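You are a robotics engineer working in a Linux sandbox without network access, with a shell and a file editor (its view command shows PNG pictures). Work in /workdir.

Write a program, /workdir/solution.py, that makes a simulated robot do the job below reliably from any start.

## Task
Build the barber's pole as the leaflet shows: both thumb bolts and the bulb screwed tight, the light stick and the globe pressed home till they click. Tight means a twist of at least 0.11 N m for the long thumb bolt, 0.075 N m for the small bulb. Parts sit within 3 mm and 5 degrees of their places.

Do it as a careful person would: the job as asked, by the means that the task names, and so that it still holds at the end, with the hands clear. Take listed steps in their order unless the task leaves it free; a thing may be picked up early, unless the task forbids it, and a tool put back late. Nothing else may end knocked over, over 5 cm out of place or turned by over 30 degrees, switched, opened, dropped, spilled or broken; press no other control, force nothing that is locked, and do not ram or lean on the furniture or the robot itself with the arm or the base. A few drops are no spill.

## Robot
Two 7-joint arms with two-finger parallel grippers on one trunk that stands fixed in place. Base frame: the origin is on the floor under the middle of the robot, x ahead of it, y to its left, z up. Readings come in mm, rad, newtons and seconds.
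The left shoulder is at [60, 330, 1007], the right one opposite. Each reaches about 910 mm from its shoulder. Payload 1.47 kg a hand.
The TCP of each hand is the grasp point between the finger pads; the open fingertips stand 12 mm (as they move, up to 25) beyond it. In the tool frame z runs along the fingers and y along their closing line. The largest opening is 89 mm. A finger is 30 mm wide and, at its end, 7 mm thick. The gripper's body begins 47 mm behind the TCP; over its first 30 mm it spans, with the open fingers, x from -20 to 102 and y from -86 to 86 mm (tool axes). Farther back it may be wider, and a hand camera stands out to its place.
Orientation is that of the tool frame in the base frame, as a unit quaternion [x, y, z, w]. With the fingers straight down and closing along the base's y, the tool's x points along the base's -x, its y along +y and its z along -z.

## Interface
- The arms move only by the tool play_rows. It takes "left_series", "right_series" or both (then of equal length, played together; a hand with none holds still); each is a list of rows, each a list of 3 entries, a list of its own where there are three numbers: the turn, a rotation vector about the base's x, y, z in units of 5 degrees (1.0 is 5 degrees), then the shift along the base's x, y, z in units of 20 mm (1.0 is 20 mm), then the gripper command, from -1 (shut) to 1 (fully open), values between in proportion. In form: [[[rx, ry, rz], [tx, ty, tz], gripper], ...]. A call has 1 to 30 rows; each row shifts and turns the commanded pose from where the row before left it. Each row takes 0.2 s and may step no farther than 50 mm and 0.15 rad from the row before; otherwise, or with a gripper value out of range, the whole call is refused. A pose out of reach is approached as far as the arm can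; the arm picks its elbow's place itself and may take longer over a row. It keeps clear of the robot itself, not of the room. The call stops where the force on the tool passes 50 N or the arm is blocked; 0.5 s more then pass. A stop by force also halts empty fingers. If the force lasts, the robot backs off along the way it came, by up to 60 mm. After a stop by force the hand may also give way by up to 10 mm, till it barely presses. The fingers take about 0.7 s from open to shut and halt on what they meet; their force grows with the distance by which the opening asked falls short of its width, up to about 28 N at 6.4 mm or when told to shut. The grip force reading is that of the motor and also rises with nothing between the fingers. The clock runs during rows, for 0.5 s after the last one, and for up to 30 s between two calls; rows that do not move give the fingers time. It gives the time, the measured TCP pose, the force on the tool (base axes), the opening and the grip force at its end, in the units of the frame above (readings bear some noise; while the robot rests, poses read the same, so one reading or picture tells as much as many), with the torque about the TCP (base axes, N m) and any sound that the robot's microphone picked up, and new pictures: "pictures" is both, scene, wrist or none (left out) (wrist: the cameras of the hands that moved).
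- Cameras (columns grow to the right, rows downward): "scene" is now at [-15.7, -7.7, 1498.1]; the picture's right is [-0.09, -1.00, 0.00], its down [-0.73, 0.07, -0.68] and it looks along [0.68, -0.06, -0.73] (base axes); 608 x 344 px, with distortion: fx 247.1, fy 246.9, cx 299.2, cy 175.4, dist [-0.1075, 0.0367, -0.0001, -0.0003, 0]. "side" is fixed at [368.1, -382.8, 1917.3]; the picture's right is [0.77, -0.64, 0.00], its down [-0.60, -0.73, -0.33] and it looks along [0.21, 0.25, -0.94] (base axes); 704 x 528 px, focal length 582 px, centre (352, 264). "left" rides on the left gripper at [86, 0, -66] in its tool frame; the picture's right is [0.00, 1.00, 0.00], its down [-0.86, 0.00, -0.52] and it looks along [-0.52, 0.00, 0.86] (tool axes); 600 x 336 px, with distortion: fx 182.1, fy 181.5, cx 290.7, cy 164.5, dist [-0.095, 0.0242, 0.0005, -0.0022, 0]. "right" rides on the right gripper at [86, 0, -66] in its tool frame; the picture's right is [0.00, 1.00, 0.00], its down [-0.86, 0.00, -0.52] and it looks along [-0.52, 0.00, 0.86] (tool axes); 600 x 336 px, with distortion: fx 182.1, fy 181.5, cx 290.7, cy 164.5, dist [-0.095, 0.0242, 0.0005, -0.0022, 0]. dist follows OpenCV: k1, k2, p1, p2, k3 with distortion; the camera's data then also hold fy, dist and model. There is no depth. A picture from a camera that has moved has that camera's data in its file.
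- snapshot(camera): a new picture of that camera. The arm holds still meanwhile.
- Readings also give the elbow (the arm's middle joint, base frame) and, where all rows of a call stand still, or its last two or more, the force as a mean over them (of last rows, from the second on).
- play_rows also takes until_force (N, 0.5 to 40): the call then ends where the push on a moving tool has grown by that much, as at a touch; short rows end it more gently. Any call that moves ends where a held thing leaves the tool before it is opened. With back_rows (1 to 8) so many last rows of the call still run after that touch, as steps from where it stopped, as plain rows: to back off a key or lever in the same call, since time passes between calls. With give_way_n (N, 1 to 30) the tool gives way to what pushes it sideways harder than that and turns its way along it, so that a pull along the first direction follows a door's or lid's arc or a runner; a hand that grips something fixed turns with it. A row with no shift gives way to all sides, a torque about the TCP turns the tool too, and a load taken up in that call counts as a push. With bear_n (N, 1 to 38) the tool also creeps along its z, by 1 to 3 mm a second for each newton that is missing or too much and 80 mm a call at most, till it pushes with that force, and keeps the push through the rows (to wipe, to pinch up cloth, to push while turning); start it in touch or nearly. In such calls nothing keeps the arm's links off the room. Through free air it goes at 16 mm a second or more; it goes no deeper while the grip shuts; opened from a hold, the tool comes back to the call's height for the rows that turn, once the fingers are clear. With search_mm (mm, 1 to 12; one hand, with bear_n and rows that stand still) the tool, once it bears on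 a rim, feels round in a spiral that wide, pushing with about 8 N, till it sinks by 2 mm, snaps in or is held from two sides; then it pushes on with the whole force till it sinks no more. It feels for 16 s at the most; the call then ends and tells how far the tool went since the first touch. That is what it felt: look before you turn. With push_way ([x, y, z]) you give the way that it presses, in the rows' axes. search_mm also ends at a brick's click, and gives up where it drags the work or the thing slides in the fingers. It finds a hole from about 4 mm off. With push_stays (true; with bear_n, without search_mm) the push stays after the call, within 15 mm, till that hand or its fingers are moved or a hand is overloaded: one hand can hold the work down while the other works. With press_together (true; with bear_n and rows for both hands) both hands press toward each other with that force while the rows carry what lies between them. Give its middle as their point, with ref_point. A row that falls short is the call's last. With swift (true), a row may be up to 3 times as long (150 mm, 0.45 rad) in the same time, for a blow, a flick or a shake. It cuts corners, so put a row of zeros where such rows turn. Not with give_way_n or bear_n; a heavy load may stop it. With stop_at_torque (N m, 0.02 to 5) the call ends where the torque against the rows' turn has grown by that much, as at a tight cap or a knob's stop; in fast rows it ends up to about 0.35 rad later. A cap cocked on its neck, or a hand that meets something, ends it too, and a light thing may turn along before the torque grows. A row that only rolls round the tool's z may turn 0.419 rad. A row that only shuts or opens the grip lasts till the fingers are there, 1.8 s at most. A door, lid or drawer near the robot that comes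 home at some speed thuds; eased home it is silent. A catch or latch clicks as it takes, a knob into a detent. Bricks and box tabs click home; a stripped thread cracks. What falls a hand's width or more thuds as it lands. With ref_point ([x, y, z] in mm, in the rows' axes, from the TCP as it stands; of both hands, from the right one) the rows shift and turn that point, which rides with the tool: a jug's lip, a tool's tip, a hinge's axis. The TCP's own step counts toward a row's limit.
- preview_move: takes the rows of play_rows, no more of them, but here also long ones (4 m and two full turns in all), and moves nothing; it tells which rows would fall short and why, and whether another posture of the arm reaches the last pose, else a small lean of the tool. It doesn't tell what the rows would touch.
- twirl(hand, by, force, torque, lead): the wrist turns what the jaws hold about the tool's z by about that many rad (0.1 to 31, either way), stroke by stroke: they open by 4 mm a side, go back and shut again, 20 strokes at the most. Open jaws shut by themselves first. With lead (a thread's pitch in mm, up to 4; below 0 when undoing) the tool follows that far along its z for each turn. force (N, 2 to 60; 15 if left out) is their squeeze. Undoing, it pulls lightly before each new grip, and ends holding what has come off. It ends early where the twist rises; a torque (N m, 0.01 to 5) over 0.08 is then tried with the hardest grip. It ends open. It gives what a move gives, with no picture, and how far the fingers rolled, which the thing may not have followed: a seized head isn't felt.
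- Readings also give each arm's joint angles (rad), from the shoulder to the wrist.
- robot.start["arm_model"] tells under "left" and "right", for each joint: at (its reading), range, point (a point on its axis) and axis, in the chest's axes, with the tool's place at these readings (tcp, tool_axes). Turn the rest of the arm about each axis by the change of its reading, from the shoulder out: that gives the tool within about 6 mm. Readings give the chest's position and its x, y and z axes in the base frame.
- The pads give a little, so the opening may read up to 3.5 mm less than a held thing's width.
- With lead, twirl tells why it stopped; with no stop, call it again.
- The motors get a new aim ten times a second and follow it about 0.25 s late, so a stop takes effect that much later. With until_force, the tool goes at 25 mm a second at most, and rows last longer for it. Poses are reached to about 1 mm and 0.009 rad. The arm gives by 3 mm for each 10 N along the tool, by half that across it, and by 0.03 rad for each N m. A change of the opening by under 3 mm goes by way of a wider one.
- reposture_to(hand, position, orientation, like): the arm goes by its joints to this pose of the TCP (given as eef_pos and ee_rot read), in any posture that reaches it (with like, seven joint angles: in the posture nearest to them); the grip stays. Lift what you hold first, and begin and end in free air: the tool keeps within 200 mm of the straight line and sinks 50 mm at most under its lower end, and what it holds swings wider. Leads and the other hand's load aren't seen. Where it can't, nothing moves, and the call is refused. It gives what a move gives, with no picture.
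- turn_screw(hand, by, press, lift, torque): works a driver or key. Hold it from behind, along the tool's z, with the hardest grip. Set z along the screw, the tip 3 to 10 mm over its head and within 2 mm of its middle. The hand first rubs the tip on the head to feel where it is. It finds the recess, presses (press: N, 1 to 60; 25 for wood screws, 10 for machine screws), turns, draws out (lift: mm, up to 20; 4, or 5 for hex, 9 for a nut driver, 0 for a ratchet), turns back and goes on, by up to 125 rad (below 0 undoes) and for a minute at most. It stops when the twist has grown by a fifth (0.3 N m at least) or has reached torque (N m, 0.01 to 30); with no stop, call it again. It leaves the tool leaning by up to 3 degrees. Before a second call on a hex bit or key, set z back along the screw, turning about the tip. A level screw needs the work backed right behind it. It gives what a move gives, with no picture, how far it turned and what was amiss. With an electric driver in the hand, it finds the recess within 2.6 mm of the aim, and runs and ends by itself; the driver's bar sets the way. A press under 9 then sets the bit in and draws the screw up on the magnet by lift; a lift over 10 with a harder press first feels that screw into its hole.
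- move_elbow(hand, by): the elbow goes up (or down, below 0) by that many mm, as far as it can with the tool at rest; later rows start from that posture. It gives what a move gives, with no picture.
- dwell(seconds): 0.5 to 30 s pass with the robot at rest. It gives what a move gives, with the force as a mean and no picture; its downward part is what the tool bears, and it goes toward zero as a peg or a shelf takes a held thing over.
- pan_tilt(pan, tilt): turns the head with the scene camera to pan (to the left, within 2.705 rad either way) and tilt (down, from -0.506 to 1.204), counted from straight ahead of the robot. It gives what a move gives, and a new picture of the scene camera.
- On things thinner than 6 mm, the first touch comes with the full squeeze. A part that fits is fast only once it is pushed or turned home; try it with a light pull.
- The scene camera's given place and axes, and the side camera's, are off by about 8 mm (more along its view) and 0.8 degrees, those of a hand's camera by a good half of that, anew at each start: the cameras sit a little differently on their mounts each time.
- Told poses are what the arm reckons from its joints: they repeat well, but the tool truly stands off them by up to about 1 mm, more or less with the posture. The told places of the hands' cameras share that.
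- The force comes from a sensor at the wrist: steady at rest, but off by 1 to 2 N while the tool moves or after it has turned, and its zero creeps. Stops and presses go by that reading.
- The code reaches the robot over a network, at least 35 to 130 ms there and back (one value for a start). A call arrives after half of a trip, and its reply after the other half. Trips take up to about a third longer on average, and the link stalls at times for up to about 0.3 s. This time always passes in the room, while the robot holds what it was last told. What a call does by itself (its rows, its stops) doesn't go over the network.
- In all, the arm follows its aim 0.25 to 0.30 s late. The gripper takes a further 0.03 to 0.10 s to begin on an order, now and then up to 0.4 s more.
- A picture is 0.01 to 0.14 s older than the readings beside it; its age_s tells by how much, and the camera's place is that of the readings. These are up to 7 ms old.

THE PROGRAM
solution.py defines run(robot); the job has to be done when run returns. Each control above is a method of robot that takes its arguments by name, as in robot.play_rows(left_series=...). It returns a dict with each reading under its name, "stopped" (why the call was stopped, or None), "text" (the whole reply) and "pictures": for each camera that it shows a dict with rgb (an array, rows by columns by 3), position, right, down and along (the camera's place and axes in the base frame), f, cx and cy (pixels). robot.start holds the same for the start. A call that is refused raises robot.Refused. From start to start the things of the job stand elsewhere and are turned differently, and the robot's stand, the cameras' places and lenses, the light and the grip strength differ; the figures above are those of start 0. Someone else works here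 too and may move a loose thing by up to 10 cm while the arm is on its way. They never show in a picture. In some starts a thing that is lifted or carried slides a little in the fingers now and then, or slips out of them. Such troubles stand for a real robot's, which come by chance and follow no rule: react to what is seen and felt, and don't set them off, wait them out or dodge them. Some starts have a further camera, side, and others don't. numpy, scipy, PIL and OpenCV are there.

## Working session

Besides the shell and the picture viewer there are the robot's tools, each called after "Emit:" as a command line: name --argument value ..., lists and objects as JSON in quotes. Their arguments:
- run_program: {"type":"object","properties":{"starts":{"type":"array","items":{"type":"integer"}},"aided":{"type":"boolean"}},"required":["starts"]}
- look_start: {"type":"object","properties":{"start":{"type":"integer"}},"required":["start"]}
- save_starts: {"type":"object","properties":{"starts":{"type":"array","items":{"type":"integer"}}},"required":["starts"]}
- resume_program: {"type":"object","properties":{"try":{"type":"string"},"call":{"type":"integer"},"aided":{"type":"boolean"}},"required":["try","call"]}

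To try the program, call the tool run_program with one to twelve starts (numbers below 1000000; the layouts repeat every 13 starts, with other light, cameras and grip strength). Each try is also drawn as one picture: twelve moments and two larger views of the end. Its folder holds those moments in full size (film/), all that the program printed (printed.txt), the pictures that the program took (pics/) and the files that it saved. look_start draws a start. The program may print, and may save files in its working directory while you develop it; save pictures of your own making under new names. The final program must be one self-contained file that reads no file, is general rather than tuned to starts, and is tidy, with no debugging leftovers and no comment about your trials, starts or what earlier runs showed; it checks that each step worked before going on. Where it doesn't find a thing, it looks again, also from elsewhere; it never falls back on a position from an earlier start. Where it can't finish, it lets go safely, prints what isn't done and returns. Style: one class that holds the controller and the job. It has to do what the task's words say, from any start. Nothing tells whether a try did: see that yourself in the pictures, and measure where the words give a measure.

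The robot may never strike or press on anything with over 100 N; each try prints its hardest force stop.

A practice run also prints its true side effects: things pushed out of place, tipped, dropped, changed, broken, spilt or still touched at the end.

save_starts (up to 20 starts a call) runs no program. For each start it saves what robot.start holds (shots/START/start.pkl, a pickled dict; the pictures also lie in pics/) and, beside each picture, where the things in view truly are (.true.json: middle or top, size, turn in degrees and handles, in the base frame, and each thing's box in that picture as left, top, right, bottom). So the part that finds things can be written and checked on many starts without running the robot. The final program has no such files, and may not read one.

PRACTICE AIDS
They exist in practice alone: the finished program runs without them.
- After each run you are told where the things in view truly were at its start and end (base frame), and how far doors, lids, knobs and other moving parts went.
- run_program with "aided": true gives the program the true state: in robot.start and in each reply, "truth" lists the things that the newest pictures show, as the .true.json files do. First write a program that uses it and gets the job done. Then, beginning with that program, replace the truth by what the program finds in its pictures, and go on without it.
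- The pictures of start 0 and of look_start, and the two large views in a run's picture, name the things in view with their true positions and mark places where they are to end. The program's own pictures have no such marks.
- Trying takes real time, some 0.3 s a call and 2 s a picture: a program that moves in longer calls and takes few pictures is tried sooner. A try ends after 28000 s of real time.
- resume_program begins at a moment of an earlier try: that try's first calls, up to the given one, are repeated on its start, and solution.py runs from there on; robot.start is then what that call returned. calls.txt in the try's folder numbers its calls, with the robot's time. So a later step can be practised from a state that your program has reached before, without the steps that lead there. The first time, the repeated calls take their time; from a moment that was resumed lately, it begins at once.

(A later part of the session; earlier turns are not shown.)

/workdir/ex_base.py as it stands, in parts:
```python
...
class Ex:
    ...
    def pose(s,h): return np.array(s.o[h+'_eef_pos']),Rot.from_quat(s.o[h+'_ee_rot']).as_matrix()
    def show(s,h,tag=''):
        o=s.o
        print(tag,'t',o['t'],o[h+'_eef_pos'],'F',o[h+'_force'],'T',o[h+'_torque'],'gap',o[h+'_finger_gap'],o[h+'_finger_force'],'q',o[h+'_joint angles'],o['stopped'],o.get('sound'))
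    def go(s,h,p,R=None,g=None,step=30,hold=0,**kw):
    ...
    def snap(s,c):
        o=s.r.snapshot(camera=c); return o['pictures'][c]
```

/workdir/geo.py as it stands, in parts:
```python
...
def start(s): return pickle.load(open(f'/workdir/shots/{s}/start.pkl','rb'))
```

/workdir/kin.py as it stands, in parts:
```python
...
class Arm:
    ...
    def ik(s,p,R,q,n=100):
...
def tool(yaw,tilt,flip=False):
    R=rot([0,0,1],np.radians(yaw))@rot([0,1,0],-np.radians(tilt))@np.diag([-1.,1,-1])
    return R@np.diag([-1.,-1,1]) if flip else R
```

Emit:
run_program --starts '[9]' --aided true

```text
start 9: the program ran to its end; ended at 24 s after 23 calls; force stops 0; side effects: none; picture: runs/003_start9/film.png
truly, at the start (base frame, mm): drive ring middle [593.0, 316.0, 750.0], turned -179.0 degrees; striped drum middle [567.0, 177.0, 799.0], turned 166.0 degrees; top bush middle [578.0, 90.0, 748.0], turned 152.0 degrees; clear tube middle [540.0, 248.0, 815.0], turned -116.0 degrees; brass collar middle [694.0, 442.0, 749.0], turned 21.0 degrees; hollow pillar middle [737.0, -226.0, 820.0], turned -86.0 degrees; hollow pillar middle [741.0, -278.0, 820.0], turned -86.0 degrees; pole crown middle [717.0, 204.0, 759.0], turned -67.0 degrees; name plate middle [665.0, -147.0, 766.0], turned -86.0 degrees; light stick middle [677.0, -283.0, 813.0], turned -86.0 degrees; long thumb bolt middle [730.0, -123.0, 835.0], turned -86.0 degrees; long thumb bolt middle [734.0, -174.0, 835.0], turned -86.0 degrees; small bulb middle [876.0, -269.0, 761.0], turned 171.0 degrees; white globe middle [723.0, -442.0, 772.0], turned -6.0 degrees; pole parts stand middle [703.0, -203.0, 774.0], turned -86.0 degrees
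truly, at the end (base frame, mm): drive ring middle [593.0, 316.0, 750.0], turned -179.0 degrees; striped drum middle [567.0, 177.0, 799.0], turned 166.0 degrees; top bush middle [578.0, 90.0, 748.0], turned 152.0 degrees; clear tube middle [540.0, 248.0, 815.0], turned -116.0 degrees; brass collar middle [694.0, 442.0, 749.0], turned 21.0 degrees; hollow pillar middle [737.0, -226.0, 820.0], turned -86.0 degrees; hollow pillar middle [741.0, -278.0, 820.0], turned -86.0 degrees; pole crown middle [717.0, 204.0, 759.0], turned -67.0 degrees; name plate middle [665.0, -147.0, 766.0], turned -86.0 degrees; light stick middle [677.0, -283.0, 813.0], turned -86.0 degrees; long thumb bolt middle [730.0, -123.0, 835.0], turned -86.0 degrees; long thumb bolt middle [734.0, -174.0, 835.0], turned -86.0 degrees; small bulb middle [876.0, -269.0, 761.0], turned 171.0 degrees; white globe middle [723.0, -442.0, 772.0], turned -6.0 degrees; pole leaflet middle [898.0, 194.0, 873.0], turned -92.0 degrees; pole base middle [700.0, 10.0, 769.0], turned -90.0 degrees
ight_ee_rot: [0.0, 1.0, 0.0, 0.0]
right_force: [0.1, 0.4, 0.1]
right_torque: [-0.06, 0.01, 0.0]
right_finger_gap: 88.8
right_finger_force: 0.1
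right_joint angles: [1.428, -0.517, -0.833, 2.079, -0.379, 1.44, -2.424]
right_elbow: [82.1, -449.1, 1278.9]
left joints allow a turn about the tool's z of: [0.0, -6.109]
chest position: [-0.1, 0.1, 1007.1]
chest axes: [[1.0, 0.0, 0.0], [0.0, 1.0, 0.0], [0.0, 0.0, 1.0]]
head pan, tilt: [0.115, 0.826]
go [ 800  300 1050] t 5.8 [798.9, 300.9, 1050.4] F [0.0, 0.3, 0.2] T [-0.05, 0.02, -0.01] gap 88.8 0.2 q [2.623, -0.749, -2.215, 1.18, -0.731, 0.981, -2.813] None None
go [922.5 325.7 991.4] t 7.2 [865.3, 312.9, 1016.7] F [0.1, -0.2, -0.4] T [0.01, -0.01, 0.02] gap 88.8 0.0 q [3.019, -1.164, -2.316, 0.365, -0.801, 1.216, -3.039] None None
go [916.2 198.8 991.4] t 8.0 [866.8, 307.4, 1016.0] F [-0.6, -0.7, 0.5] T [0.06, -0.03, 0.03] gap 88.8 0.1 q [3.032, -1.164, -2.339, 0.365, -0.785, 1.206, -3.032] None None
go [909.9  71.9 991.4] t 9.8 [867.1, 298.1, 1013.4] F [-0.2, 0.2, 0.0] T [-0.03, 0.0, -0.01] gap 88.8 0.1 q [3.047, -1.098, -2.587, 0.464, -0.538, 1.131, -3.044] None None
go [876.9 326.6 914.9] t 11.4 [876.5, 327.1, 915.5] F [-0.4, 0.0, -0.1] T [-0.01, -0.03, 0.0] gap 88.8 0.1 q [2.838, -1.171, -2.323, 0.75, -0.848, 0.923, -2.925] None None
go [870.6 199.7 914.9] t 13.8 [871.6, 200.8, 915.3] F [-0.4, 0.1, -0.2] T [-0.04, -0.05, -0.01] gap 88.8 0.1 q [3.068, -1.213, -2.342, 0.634, -0.925, 0.99, -2.759] None None
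go [864.3  72.8 914.9] t 15.1 [867.0, 166.1, 914.1] F [-0.1, -0.7, -0.4] T [0.04, -0.01, 0.03] gap 88.8 0.2 q [3.063, -1.433, -1.548, 0.562, -1.735, 1.236, -2.688] None None
go [834.3 327.5 843.5] t 17.7 [834.4, 327.0, 843.8] F [-0.1, -0.1, 0.3] T [0.01, 0.03, 0.01] gap 88.8 0.0 q [2.471, -1.527, -1.574, 1.178, -1.768, 1.136, -2.63] None None
go [828.  200.6 843.5] t 19.3 [828.4, 201.3, 843.3] F [0.0, 0.9, 0.3] T [-0.13, 0.03, -0.06] gap 88.8 0.0 q [2.683, -1.508, -1.595, 1.14, -1.819, 1.175, -2.45] None None
go [821.7  73.7 843.5] t 21.8 [822.0, 74.4, 843.4] F [0.1, 0.1, -0.1] T [-0.03, 0.03, -0.01] gap 88.8 0.1 q [3.0, -1.497, -1.63, 0.909, -1.827, 1.187, -2.363] None None
taken
left hand would fall short: row 1 (row 1: joint 1 at its end (1 is at the shoulder); short by 389.0 mm and 0.0 rad; no clear posture reaches the last pose from here)
go [ 750  100 1000] t 24.5 [749.7, 99.7, 999.3] F [-0.1, 0.1, -0.1] T [-0.02, 0.0, 0.0] gap 88.8 0.0 q [2.737, -1.257, -1.449, 1.299, -1.681, 1.436, -2.269] None None
```

```bash
cd /workdir; ls runs/003_start9 runs/003_start9/pics | head -60; head -30 runs/003_start9/printed.txt; head -5 runs/003_start9/calls.txt | cut -c1-300; python3 -c "
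import cv2,glob,numpy as np
f=sorted(glob.glob('runs/003_start9/pics/*left.png'));print(f)
im=[cv2.imread(x)[::-1,::-1] for x in f[-10:-1]]
cv2.imwrite('v/a.png',np.vstack([np.hstack(im[i:i+3]) for i in (0,3,6)]))
"
```

```text
runs/003_start9:
calls.txt
film
film.png
pics
printed.txt
solution.py

runs/003_start9/pics:
000_left.json
000_left.png
000_right.json
000_right.png
000_scene.json
000_scene.png
000_side.json
000_side.png
005_left.json
005_left.png
007_left.json
007_left.png
009_left.json
009_left.png
012_left.json
012_left.png
014_left.json
014_left.png
016_left.json
016_left.png
019_left.json
019_left.png
021_left.json
021_left.png
023_left.json
023_left.png
024_left.json
024_left.png
['Refused', 'start']
go [ 600  300 1100] t 2.6 [600.2, 300.0, 1100.5] F [0.3, 0.5, 0.5] T [-0.08, 0.09, -0.04] gap 88.8 0.1 q [0.567, -0.183, -0.473, 2.025, -0.138, 0.777, -3.044] None None
t: 2.6
left_eef_pos: [600.2, 300.0, 1100.5]
left_ee_rot: [0.027, 0.968, -0.006, 0.25]
left_force: [0.3, 0.5, 0.5]
left_torque: [-0.08, 0.09, -0.04]
left_finger_gap: 88.8
left_finger_force: 0.1
left_joint angles: [0.567, -0.183, -0.473, 2.025, -0.138, 0.777, -3.044]
left_elbow: [66.9, 353.9, 1304.0]
right_eef_pos: [421.3, -190.9, 1058.8]
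right_ee_rot: [0.0, 1.0, 0.0, 0.0]
right_force: [0.1, 0.4, 0.1]
right_torque: [-0.06, 0.01, 0.0]
right_finger_gap: 88.8
right_finger_force: 0.1
right_joint angles: [1.428, -0.517, -0.833, 2.079, -0.379, 1.44, -2.424]
right_elbow: [82.1, -449.1, 1278.9]
left joints allow a turn about the tool's z of: [0.0, -6.109]
chest position: [-0.1, 0.1, 1007.1]
chest axes: [[1.0, 0.0, 0.0], [0.0, 1.0, 0.0], [0.0, 0.0, 1.0]]
head pan, tilt: [0.115, 0.826]
go [ 800  300 1050] t 5.8 [798.9, 300.9, 1050.4] F [0.0, 0.3, 0.2] T [-0.05, 0.02, -0.01] gap 88.8 0.2 q [2.623, -0.749, -2.215, 1.18, -0.731, 0.981, -2.813] None None
go [922.5 325.7 991.4] t 7.2 [865.3, 312.9, 1016.7] F [0.1, -0.2, -0.4] T [0.01, -0.01, 0.02] gap 88.8 0.0 q [3.019, -1.164, -2.316, 0.365, -0.801, 1.216, -3.039] None None
go [916.2 198.8 991.4] t 8.0 [866.8, 307.4, 1016.0] F [-0.6, -0.7, 0.5] T [0.06, -0.03, 0.03] gap 88.8 0.1 q [3.032, -1.164, -2.339, 0.365, -0.785, 1.206, -3.032] None None
go [909.9  71.9 991.4] t 9.8 [867.1, 298.1, 1013.4] F [-0.2, 0.2, 0.0] T [-0.03, 0.0, -0.01] gap 88.8 0.1 q [3.047, -1.098, -2.587, 0.464, -0.538, 1.131, -3.044] None None
go [876.9 326.6 914.9] t 11.4 [876.5, 327.1, 915.5] F [-0.4, 0.0, -0.1] T [-0.01, -0.03, 0.0] gap 88.8 0.1 q [2.838, -1.171, -2.323, 0.75, -0.848, 0.923, -2.925] None None
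go [870.6 199.7 914.9] t 13.8 [871.6, 200.8, 915.3] F [-0.4, 0.1, -0.2] T [-0.04, -0.05, -0.01] gap 88.8 0.1 q [3.068, -1.213, -2.342, 0.634, -0.925, 0.99, -2.759] None None
go [864.3  72.8 914.9] t 15.1 [867.0, 166.1, 914.1] F [-0.1, -0.7, -0.4] T [0.04, -0.01, 0.03] gap 88.8 0.2 q [3.063, -1.433, -1.548, 0.562, -1.735, 1.236, -2.688] None None
1 2.6 s play_rows
2 5.8 s play_rows
3 7.2 s play_rows
4 7.2 s snapshot
5 8.0 s play_rows
['runs/003_start9/pics/000_left.png', 'runs/003_start9/pics/005_left.png', 'runs/003_start9/pics/007_left.png', 'runs/003_start9/pics/009_left.png', 'runs/003_start9/pics/012_left.png', 'runs/003_start9/pics/014_left.png', 'runs/003_start9/pics/016_left.png', 'runs/003_start9/pics/019_left.png', 'runs/003_start9/pics/021_left.png', 'runs/003_start9/pics/023_left.png', 'runs/003_start9/pics/024_left.png']
```

View /workdir/v/a.png

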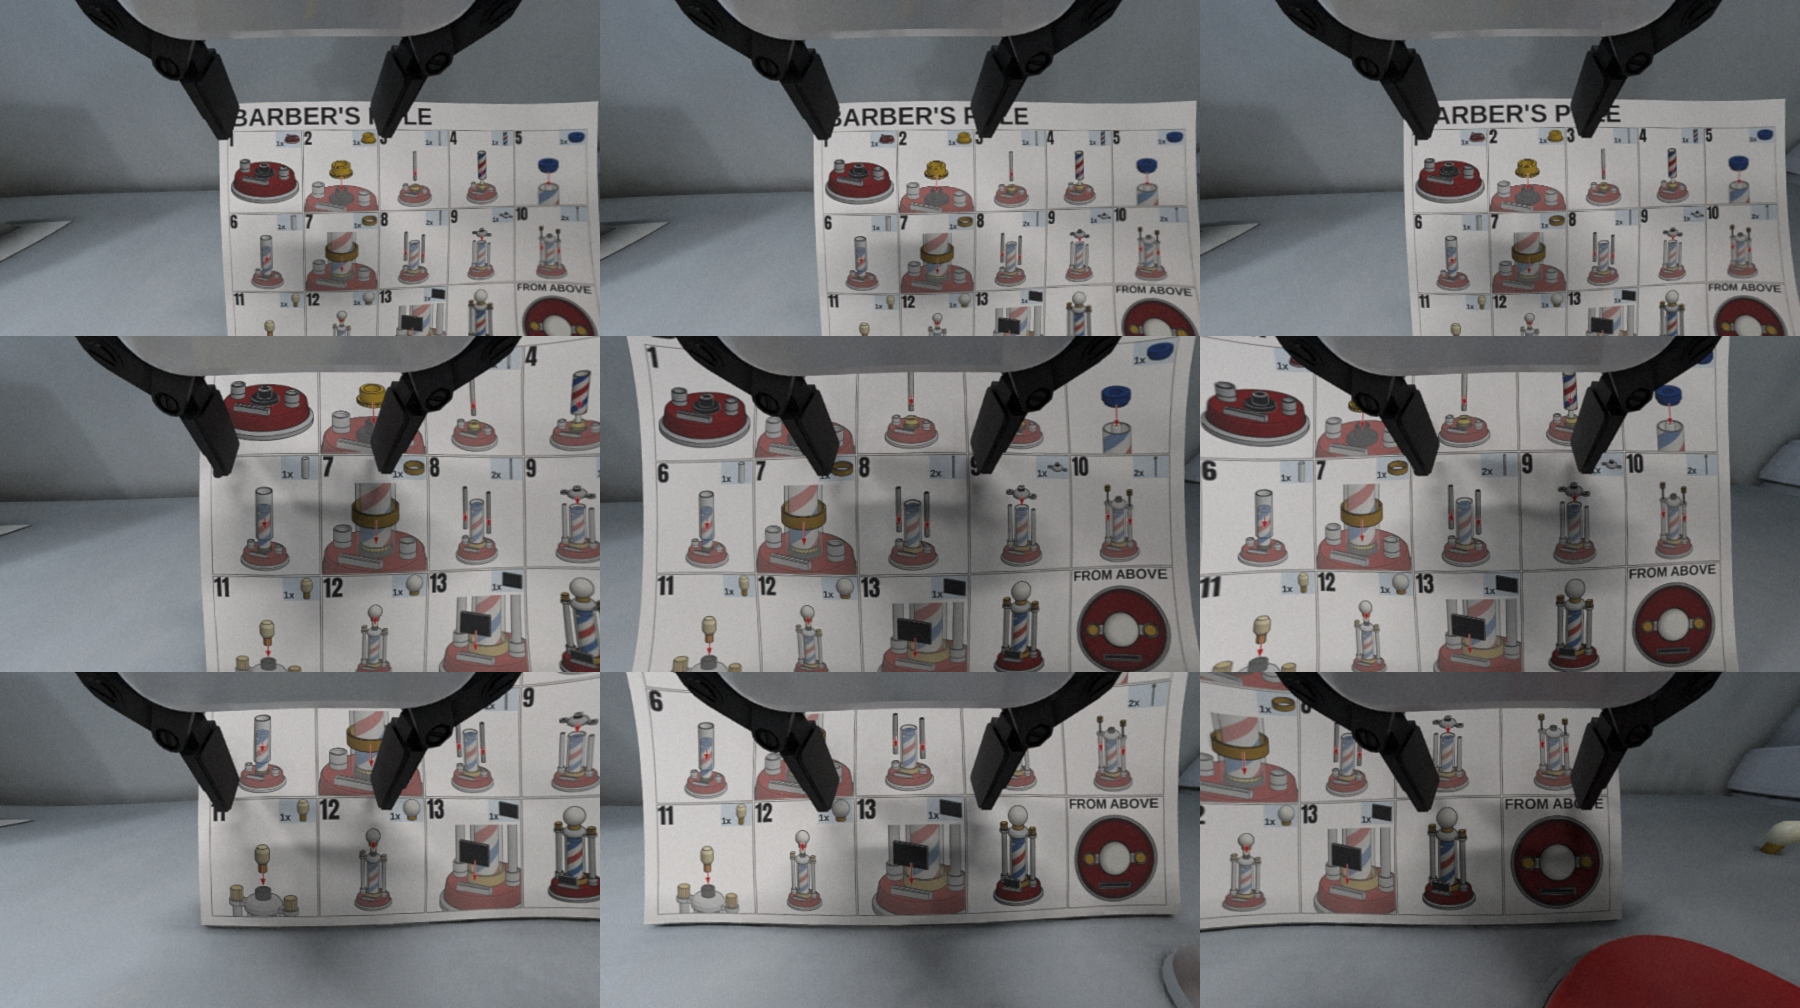

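```bash
cd /workdir; python3 -c "
import cv2,glob,numpy as np
def L(n): return cv2.imread(f'runs/003_start9/pics/{n:03d}_left.png')[::-1,::-1]
def U(a,w=1900):
    a=np.clip(a*1.6,0,255).astype('uint8');return cv2.resize(a,(w,int(a.shape[0]*w/a.shape[1])),interpolation=cv2.INTER_CUBIC)
cv2.imwrite('v/a.png',np.vstack([U(L(5)[125:215,225:595]),U(L(14)[118:240,50:570]),U(L(21)[125:248,50:570])]))
"
```

```text
(no output)
```

View /workdir/v/a.png

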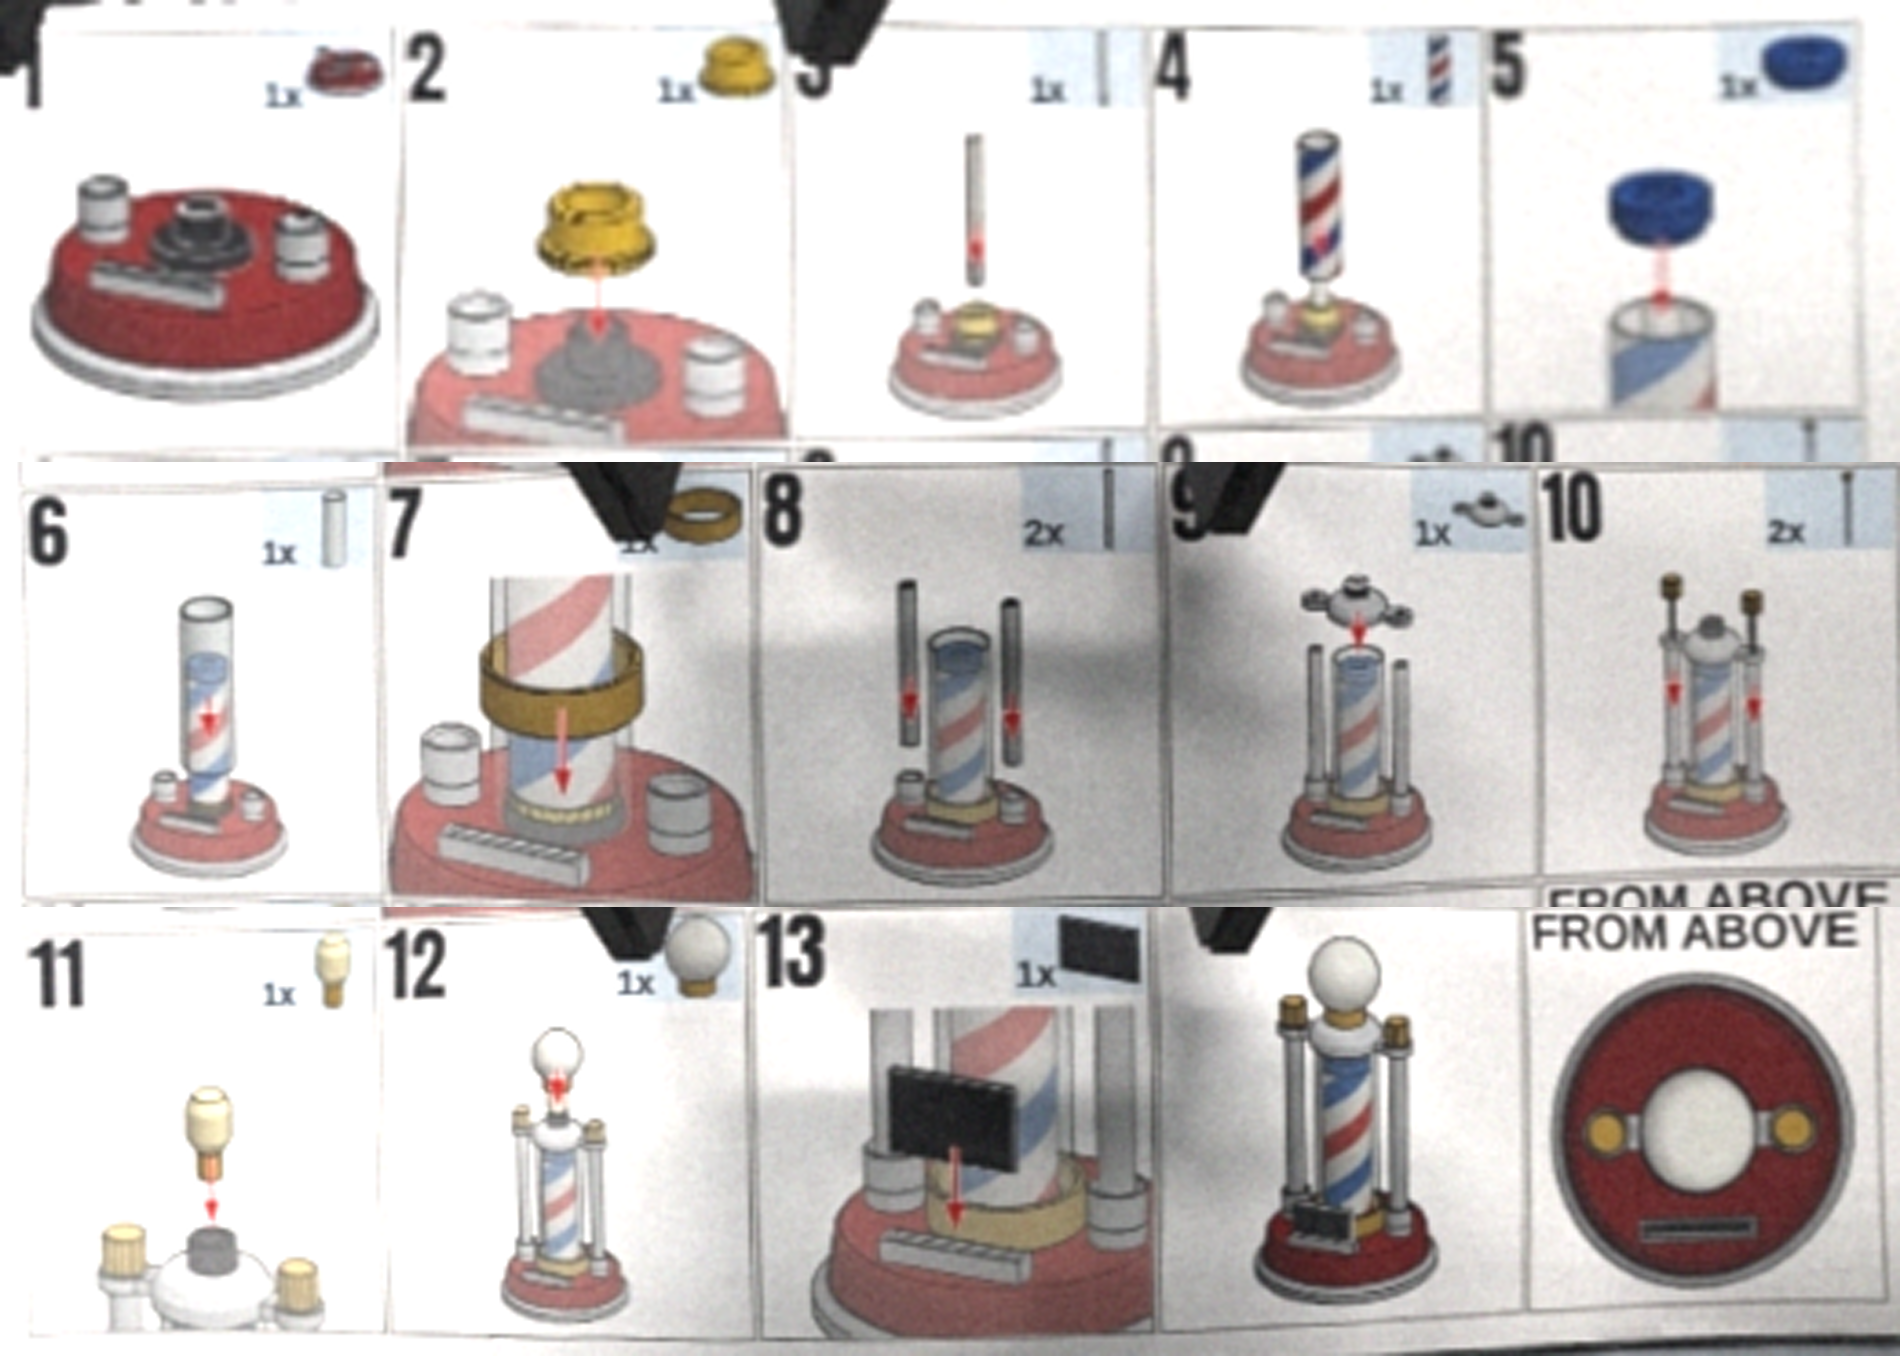

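```bash
cd /workdir; cat > ex2.py <<'E'
def run(robot):
    e=Ex(robot)
    print(robot.start['truth'][:2])
    for h,p,y in (('left',[480,330,1080],0),('right',[480,-330,1080],0)):
        a=Arm(robot.start['arm_model'][h],np.array(robot.start['chest position']))
        R=tool(y,31,True)
        q,ok=a.ik(np.array(p,float),R,[0,-.4,0,2.2,0,.8,0]); print(q,ok)
        e.o=robot.reposture_to(hand=h,position=p,orientation=list(Rot.from_matrix(R).as_quat()),like=list(q)); e.show(h)
    robot.pan_tilt(pan=-0.5,tilt=0.8)
    robot.pan_tilt(pan=-1.8,tilt=0.6)
    def view(h,X,yaw,tilt,d):
        R=tool(yaw,tilt,True); c=np.array(X)-d*R@np.array([-.52,0,.86]); p=c-R@np.array([86,0,-66])
        p0,_=e.pose(h)
        e.go(h,[p0[0],p0[1],max(p0[2],980)]); e.go(h,[p[0],p[1],max(p[2],980)],R); e.go(h,p,R); e.snap(h)
    view('right',[537,-453,790],-15,31,145)
    view('right',[537,-453,790],-25,70,170)
    view('right',[727,-370,770],-5,31,135)
    view('right',[727,-370,770],-5,60,150)
    view('right',[402,-719,770],-50,60,135)
    view('right',[781,-158,760],15,31,130)
    view('right',[499,-309,780],0,50,150)
    view('right',[289,-469,770],-30,40,190)
    view('right',[300,-550,900],-45,31,160)
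    e.go('right',[480,-330,1080],tool(0,31,True))
    view('left',[728,-48,755],-30,31,135)
    view('left',[728,-48,755],-30,65,135)
    view('left',[636,-227,880],-45,65,145)
E
cat kin.py ex_base.py ex2.py > solution.py
```

```text
(no output)
```

Emit:
run_program --starts '[4]' --aided true

```text
start 4: the program ran to its end; ended at 88 s after 53 calls; force stops 1, the hardest at 50 N; side effects: none; picture: runs/004_start4/film.png
truly, at the start (base frame, mm): drive ring middle [781.0, -158.0, 750.0], turned -112.0 degrees; striped drum middle [822.0, -266.0, 799.0], turned 97.0 degrees; top bush middle [732.0, -223.0, 748.0], turned 77.0 degrees; clear tube middle [636.0, -227.0, 815.0], turned -133.0 degrees; brass collar middle [728.0, -48.0, 749.0], turned -68.0 degrees; hollow pillar middle [285.0, -576.0, 820.0], turned -131.0 degrees; hollow pillar middle [251.0, -615.0, 820.0], turned -131.0 degrees; pole crown middle [727.0, -370.0, 759.0], turned -12.0 degrees; name plate middle [289.0, -469.0, 766.0], turned -131.0 degrees; light stick middle [202.0, -573.0, 813.0], turned -131.0 degrees; long thumb bolt middle [352.0, -497.0, 835.0], turned -131.0 degrees; long thumb bolt middle [318.0, -536.0, 835.0], turned -131.0 degrees; small bulb middle [402.0, -719.0, 761.0], turned -117.0 degrees; white globe middle [499.0, -309.0, 772.0], turned -90.0 degrees; pole parts stand middle [277.0, -534.0, 774.0], turned -131.0 degrees; pole base middle [537.0, -453.0, 769.0], turned -135.0 degrees
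truly, at the end (base frame, mm): drive ring middle [781.0, -158.0, 750.0], turned -112.0 degrees; striped drum middle [822.0, -266.0, 799.0], turned 97.0 degrees; top bush middle [732.0, -223.0, 748.0], turned 77.0 degrees; clear tube middle [636.0, -227.0, 815.0], turned -133.0 degrees; brass collar middle [728.0, -48.0, 749.0], turned -68.0 degrees; hollow pillar middle [285.0, -576.0, 820.0], turned -132.0 degrees; hollow pillar middle [251.0, -615.0, 820.0], turned -131.0 degrees; pole crown middle [727.0, -370.0, 759.0], turned -12.0 degrees; name plate middle [289.0, -469.0, 766.0], turned -131.0 degrees; light stick middle [202.0, -573.0, 813.0], turned -131.0 degrees; long thumb bolt middle [352.0, -497.0, 835.0], turned -131.0 degrees; long thumb bolt middle [318.0, -536.0, 835.0], turned -131.0 degrees; small bulb middle [402.0, -719.0, 761.0], turned -117.0 degrees; white globe middle [499.0, -309.0, 772.0], turned -90.0 degrees; pole base middle [537.0, -453.0, 769.0], turned -135.0 degrees; pop screen middle [888.0, -45.0, 824.0], turned -135.0 degrees
0.2] F [0.2, -0.8, -1.0] T [-0.19, -0.1, 0.06] gap 88.8 0.1 q [-2.616, 0.99, 3.016, 2.965, 2.257, -0.859, -1.78] stopped in row 3 (right hand): the arm was blocked (upper arm on something outside); the commanded pose is now the measured one None
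go [ 287.1 -416.8  980. ] t 65.0 [286.5, -416.8, 980.0] F [0.2, -0.7, -1.1] T [-0.21, -0.11, 0.05] gap 88.8 0.1 q [-2.492, 1.033, 2.955, 2.887, 2.246, -1.007, -1.796] None None
go [ 272.2 -522.2  980. ] t 66.3 [272.4, -523.1, 979.3] F [0.2, -0.4, -0.7] T [-0.22, -0.04, 0.0] gap 88.8 0.1 q [-2.552, 0.923, 2.538, 2.674, 2.117, -1.124, -1.843] None None
go [ 272.2 -522.2  959.9] t 67.1 [272.4, -521.3, 959.7] F [0.0, -0.8, -0.8] T [-0.17, -0.07, 0.03] gap 88.8 0.1 q [-2.552, 0.906, 2.517, 2.728, 2.082, -1.082, -1.792] None None
go [ 480 -330 1080] t 70.1 [480.3, -330.3, 1081.0] F [-0.3, -0.6, -1.2] T [-0.14, -0.16, 0.04] gap 88.8 0.1 q [-1.641, 0.496, 2.131, 1.934, 2.396, -1.051, -2.463] None None
go [ 479.9  331.2 1079.1] t 70.8 [480.0, 331.2, 1079.2] F [-0.4, -0.3, -0.2] T [0.07, -0.08, 0.02] gap 88.8 0.1 q [-0.021, -0.599, 0.014, 2.468, 0.017, 0.735, -0.017] None None
go [693.9 -28.3 980. ] t 74.5 [694.5, -28.5, 979.8] F [-0.7, -0.2, -0.1] T [0.04, -0.1, 0.04] gap 88.8 0.0 q [0.286, 0.553, 0.288, 1.485, -0.248, 0.59, 0.136] None None
go [693.9 -28.3 789.8] t 76.5 [694.5, -29.1, 791.4] F [-0.6, -0.2, -0.3] T [0.05, -0.11, 0.04] gap 88.8 0.0 q [0.37, 0.834, 0.15, 1.574, -0.342, 0.208, 0.232] None None
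go [694.5 -29.1 980. ] t 78.5 [693.8, -28.2, 978.5] F [-0.3, -0.3, -0.7] T [0.05, -0.1, 0.04] gap 88.8 0.0 q [0.295, 0.552, 0.278, 1.487, -0.232, 0.59, 0.129] None None
go [682.9 -22.  980. ] t 80.2 [683.2, -23.2, 980.7] F [-0.5, -0.6, -0.4] T [0.03, -0.08, 0.1] gap 88.8 0.0 q [0.689, 0.522, -0.274, 1.957, -0.274, -0.482, 0.333] None None
go [682.9 -22.  761.9] t 82.4 [683.1, -21.1, 761.5] F [-0.2, -0.4, -0.4] T [0.03, -0.07, 0.07] gap 88.8 0.1 q [0.703, 1.105, -0.279, 1.756, -0.075, -0.843, 0.304] None None
go [683.1 -21.1 980. ] t 84.6 [682.4, -21.0, 979.4] F [-0.8, -0.3, -0.1] T [0.04, -0.07, 0.08] gap 88.8 0.0 q [0.705, 0.524, -0.29, 1.965, -0.262, -0.492, 0.339] None None
go [ 595.2 -186.2  980. ] t 86.8 [595.9, -186.9, 980.3] F [-0.3, 0.0, -0.2] T [0.01, -0.07, 0.05] gap 88.8 0.1 q [0.848, 0.59, -0.166, 1.831, -0.258, -0.428, 0.29] None None
go [ 595.2 -186.2  895.2] t 88.1 [594.7, -185.8, 895.4] F [-0.4, -0.4, -0.1] T [0.03, -0.05, 0.09] gap 88.8 0.0 q [0.909, 0.784, -0.241, 1.81, -0.204, -0.597, 0.304] None None
```

```bash
cd /workdir; cat > mont.py <<'E'
import cv2,glob,numpy as np,sys
run=sorted(glob.glob(f'runs/{sys.argv[1]}*'))[-1]
pat=sys.argv[2]; a=int(sys.argv[3]) if len(sys.argv)>3 else 1; b=int(sys.argv[4]) if len(sys.argv)>4 else 99999
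f=[x for x in glob.glob(run+'/pics/*.png') if any(p in x.split('/')[-1] for p in pat.split(',')) and a<=int(x.split('/')[-1].split('_')[0])<=b]
f.sort(key=lambda x:int(x.split('/')[-1].split('_')[0]))
im=[]
for x in f:
    i=cv2.resize(cv2.imread(x),(600,336)); cv2.putText(i,x.split('/')[-1],(5,15),0,.5,(0,255,255)); im.append(i)
while len(im)%3: im.append(im[0]*0)
cv2.imwrite('v/a.png',np.vstack([np.hstack(im[i:i+3]) for i in range(0,len(im),3)]))
E
python3 mont.py 0 left,right,scene; head -8 runs/*start4/printed.txt
```

```text
[{'name': 'drive ring', 'centre': [781.0, -158.0, 750.0], 'size': [39.0, 39.0, 20.0], 'yaw': -112.0, 'tilt': 0, 'foot_top_z': [740.0, 760.0]}, {'name': 'striped drum', 'centre': [822.0, -266.0, 799.0], 'size': [38.0, 38.0, 118.0], 'yaw': 97.0, 'tilt': 0, 'foot_top_z': [740.0, 858.0]}]
[-5.84295938e-06 -6.01067564e-01  1.20448029e-04  2.46825068e+00
  9.72997316e-06  7.33271246e-01  1.57170677e-04] True
 t 3.3 [479.4, 330.3, 1080.1] F [-0.4, -0.1, -0.1] T [0.05, -0.08, 0.0] gap 88.8 0.1 q [-0.021, -0.602, 0.016, 2.468, 0.019, 0.737, -0.014] None None
[ 1.71576032e-04 -6.01582701e-01  1.84662409e-04  2.46857287e+00
 -1.86967018e-06  7.33461030e-01  1.70120148e-04] True
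 t 6.8 [479.5, -330.1, 1079.6] F [-0.4, -0.7, -1.2] T [-0.13, -0.18, 0.05] gap 88.8 0.0 q [0.0, -0.604, 0.0, 2.471, 0.002, 0.731, -0.002] None None
go [ 479.5 -330.1 1079.6] t 10.6 [479.6, -330.5, 1080.0] F [0.3, -0.7, -1.1] T [-0.13, -0.09, 0.05] gap 88.8 0.1 q [-0.002, -0.604, 0.0, 2.471, 0.002, 0.731, -0.002] None None
```

View /workdir/v/a.png

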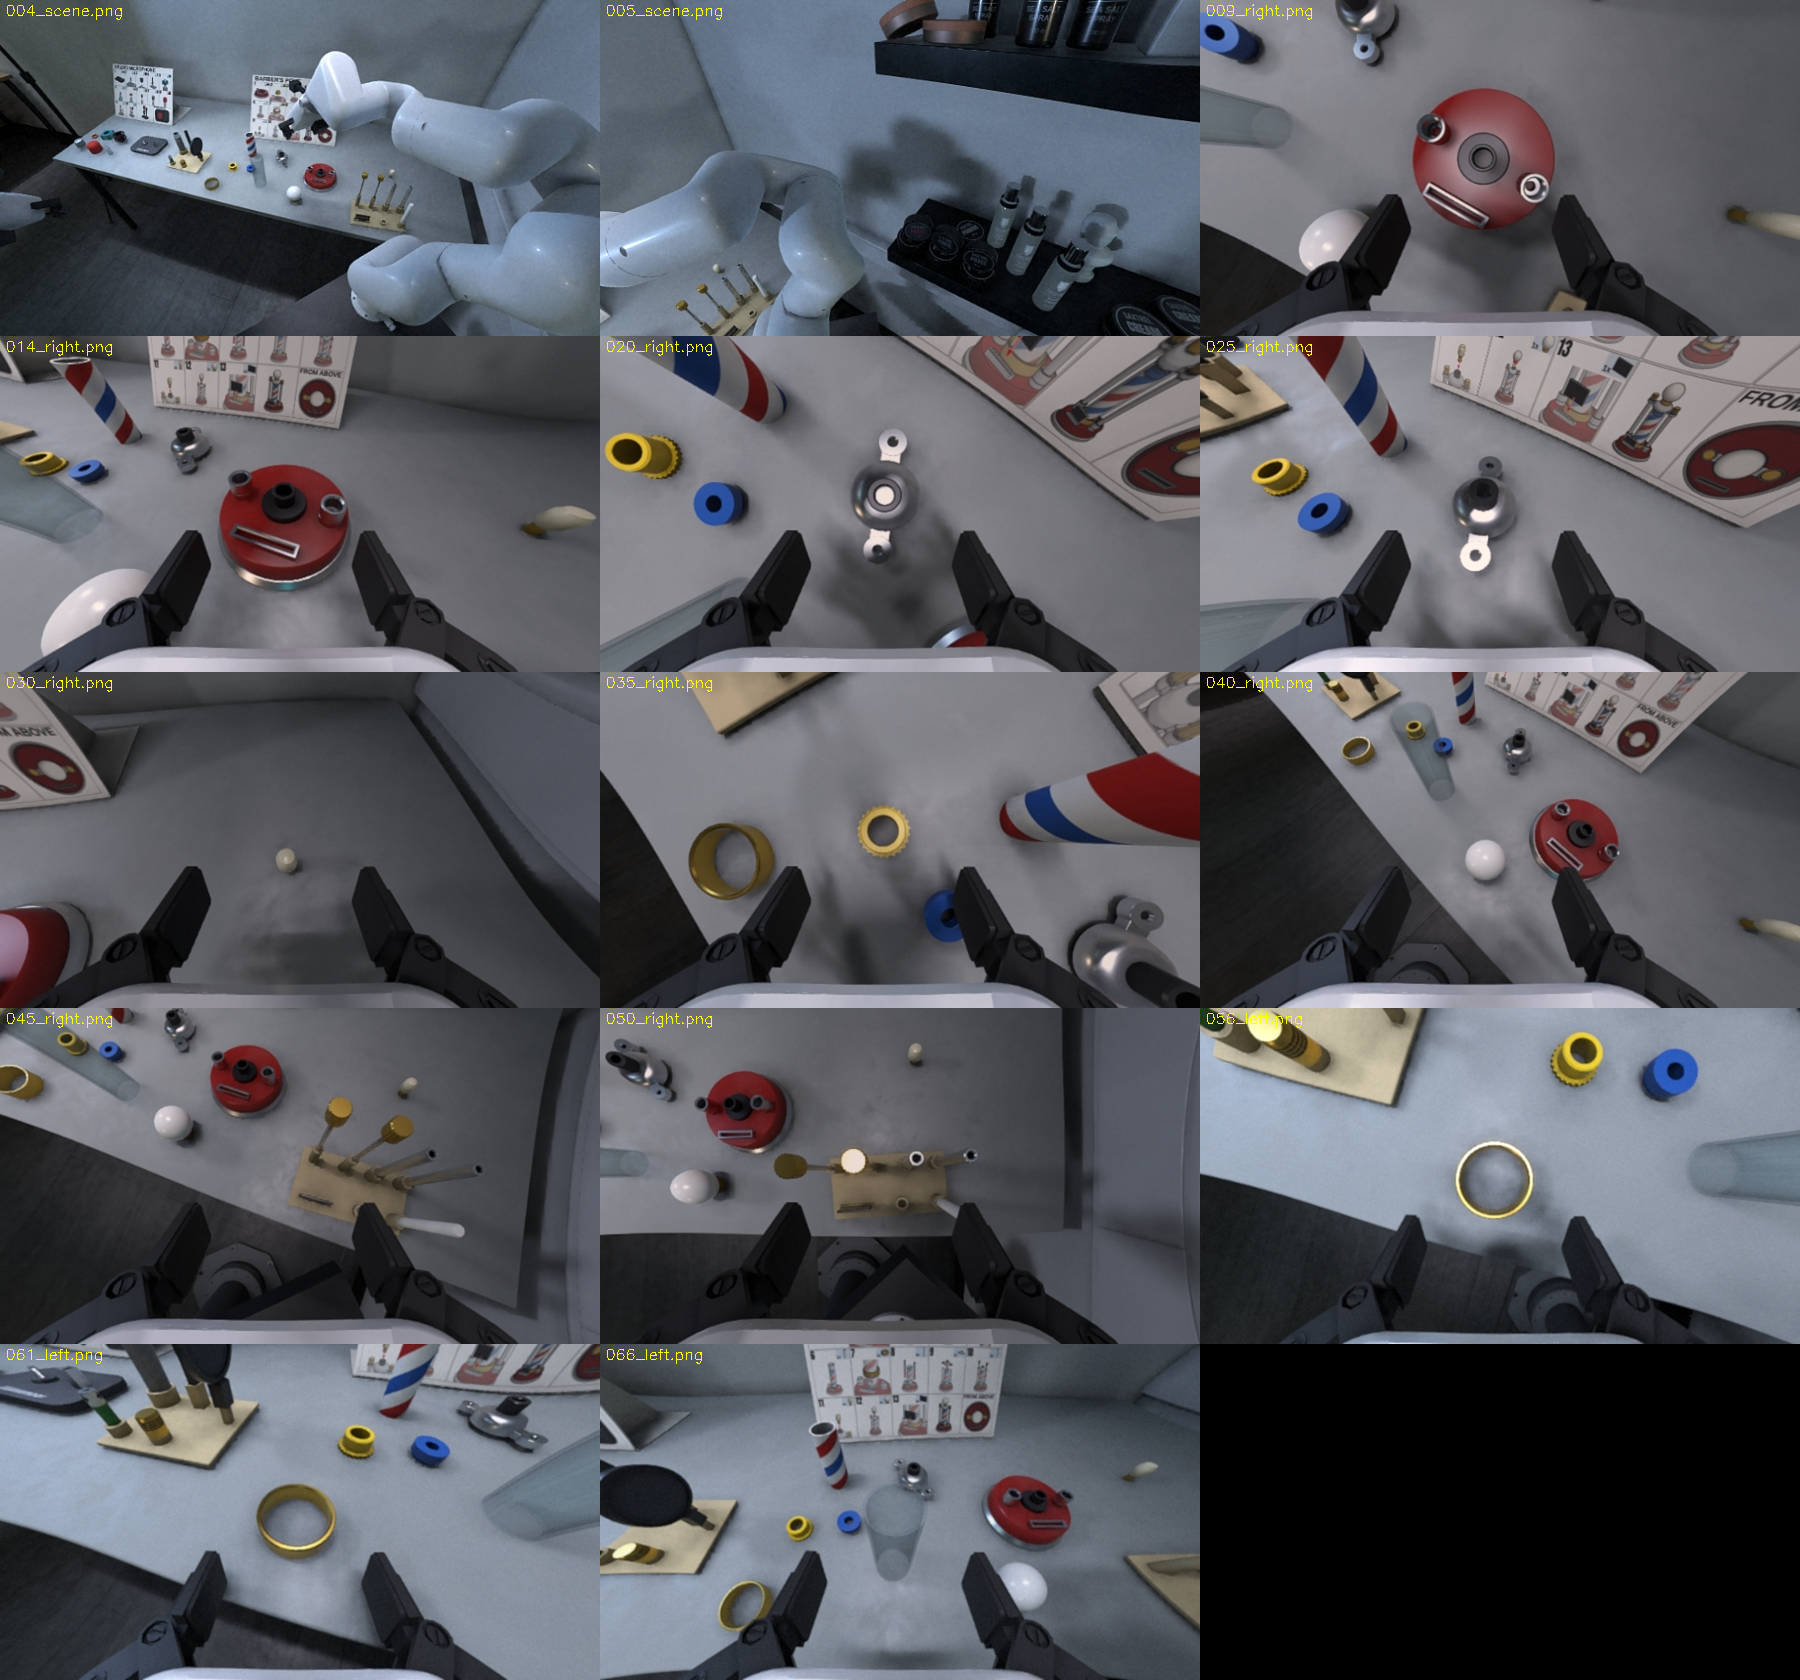

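```bash
cd /workdir; grep -n -B3 stopped runs/004_start4/printed.txt | cut -c1-250; cat > crop.py <<'E'
import cv2,glob,numpy as np,sys
run=sorted(glob.glob(f'runs/{sys.argv[1]}*'))[-1]
im=[]
for a in sys.argv[2:]:
    n,x,y,r=map(int,a.split(','))
    f=glob.glob(f'{run}/pics/{n:03d}_*.png')[0]
    i=cv2.getRectSubPix(cv2.imread(f),(2*r,2*r),(x,y))
    i=(255*(i/255.)**0.7).astype('uint8')
    i=cv2.resize(i,(450,450),interpolation=cv2.INTER_CUBIC); cv2.putText(i,a,(5,15),0,.5,(0,255,255)); im.append(i)
while len(im)%4: im.append(im[0]*0)
cv2.imwrite('v/a.png',np.vstack([np.hstack(im[i:i+4]) for i in range(0,len(im),4)]))
E
python3 crop.py 004 9,284,160,75 14,284,185,70 20,284,160,70 25,282,178,60 35,530,275,65 25,100,160,55 35,284,160,35 61,560,80,55 61,195,100,60 14,558,185,45 66,295,185,60 45,400,160,90
```

```text
19-go [ 668.7 -364.9  794.6] t 34.2 [668.6, -364.7, 794.5] F [0.0, -0.7, -0.8] T [-0.18, -0.12, 0.11] gap 88.8 0.1 q [-0.796, 1.117, 0.962, 2.206, 0.339, -1.061, -0.974] None None
20-go [ 668.6 -364.7  980. ] t 36.2 [668.8, -364.7, 980.1] F [-0.4, -0.7, -1.4] T [-0.19, -0.23, 0.11] gap 88.8 0.0 q [-1.002, 0.538, 1.279, 2.246, 0.873, -0.695, -1.079] None None
21-go [ 369.  -679.7  980. ] t 39.8 [369.1, -680.5, 980.7] F [-0.1, -0.3, -0.7] T [-0.3, -0.08, 0.04] gap 88.8 0.0 q [-2.396, 0.712, 1.951, 2.737, 0.941, -0.935, -1.117] None None
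22:go [ 369.  -679.7  781.4] t 41.6 [369.7, -678.4, 850.5] F [0.0, -0.6, -0.5] T [-0.27, -0.07, 0.05] gap 88.8 0.0 q [-1.916, 0.918, 1.229, 2.763, 0.429, -1.236, -0.911] stopped in row 7 (right hand): the force on the tool passed its limit at 50 N (t
--
28-go [ 445.6 -309.   814.4] t 58.5 [446.3, -309.1, 924.8] F [0.0, -0.6, -0.9] T [-0.16, -0.14, 0.09] gap 88.8 0.0 q [-2.002, 0.487, 2.456, 2.976, 1.075, -0.681, -0.873] None None
29-go [ 446.3 -309.1  980. ] t 59.6 [446.1, -309.2, 980.2] F [0.0, -0.5, -0.9] T [-0.16, -0.13, 0.09] gap 88.8 0.0 q [-2.091, 0.607, 2.648, 2.791, 1.578, -0.661, -1.379] None None
30-go [ 243.3 -442.6  980. ] t 61.7 [296.2, -407.7, 980.3] F [0.2, -0.4, -0.6] T [-0.22, -0.08, 0.04] gap 88.8 0.2 q [-2.239, 1.089, 2.862, 2.932, 2.105, -1.133, -1.62] None None
31:go [ 243.3 -442.6  852.8] t 64.2 [287.1, -416.8, 950.2] F [0.2, -0.8, -1.0] T [-0.19, -0.1, 0.06] gap 88.8 0.1 q [-2.616, 0.99, 3.016, 2.965, 2.257, -0.859, -1.78] stopped in row 3 (right hand): the arm was blocked (upper arm on something outside)
```

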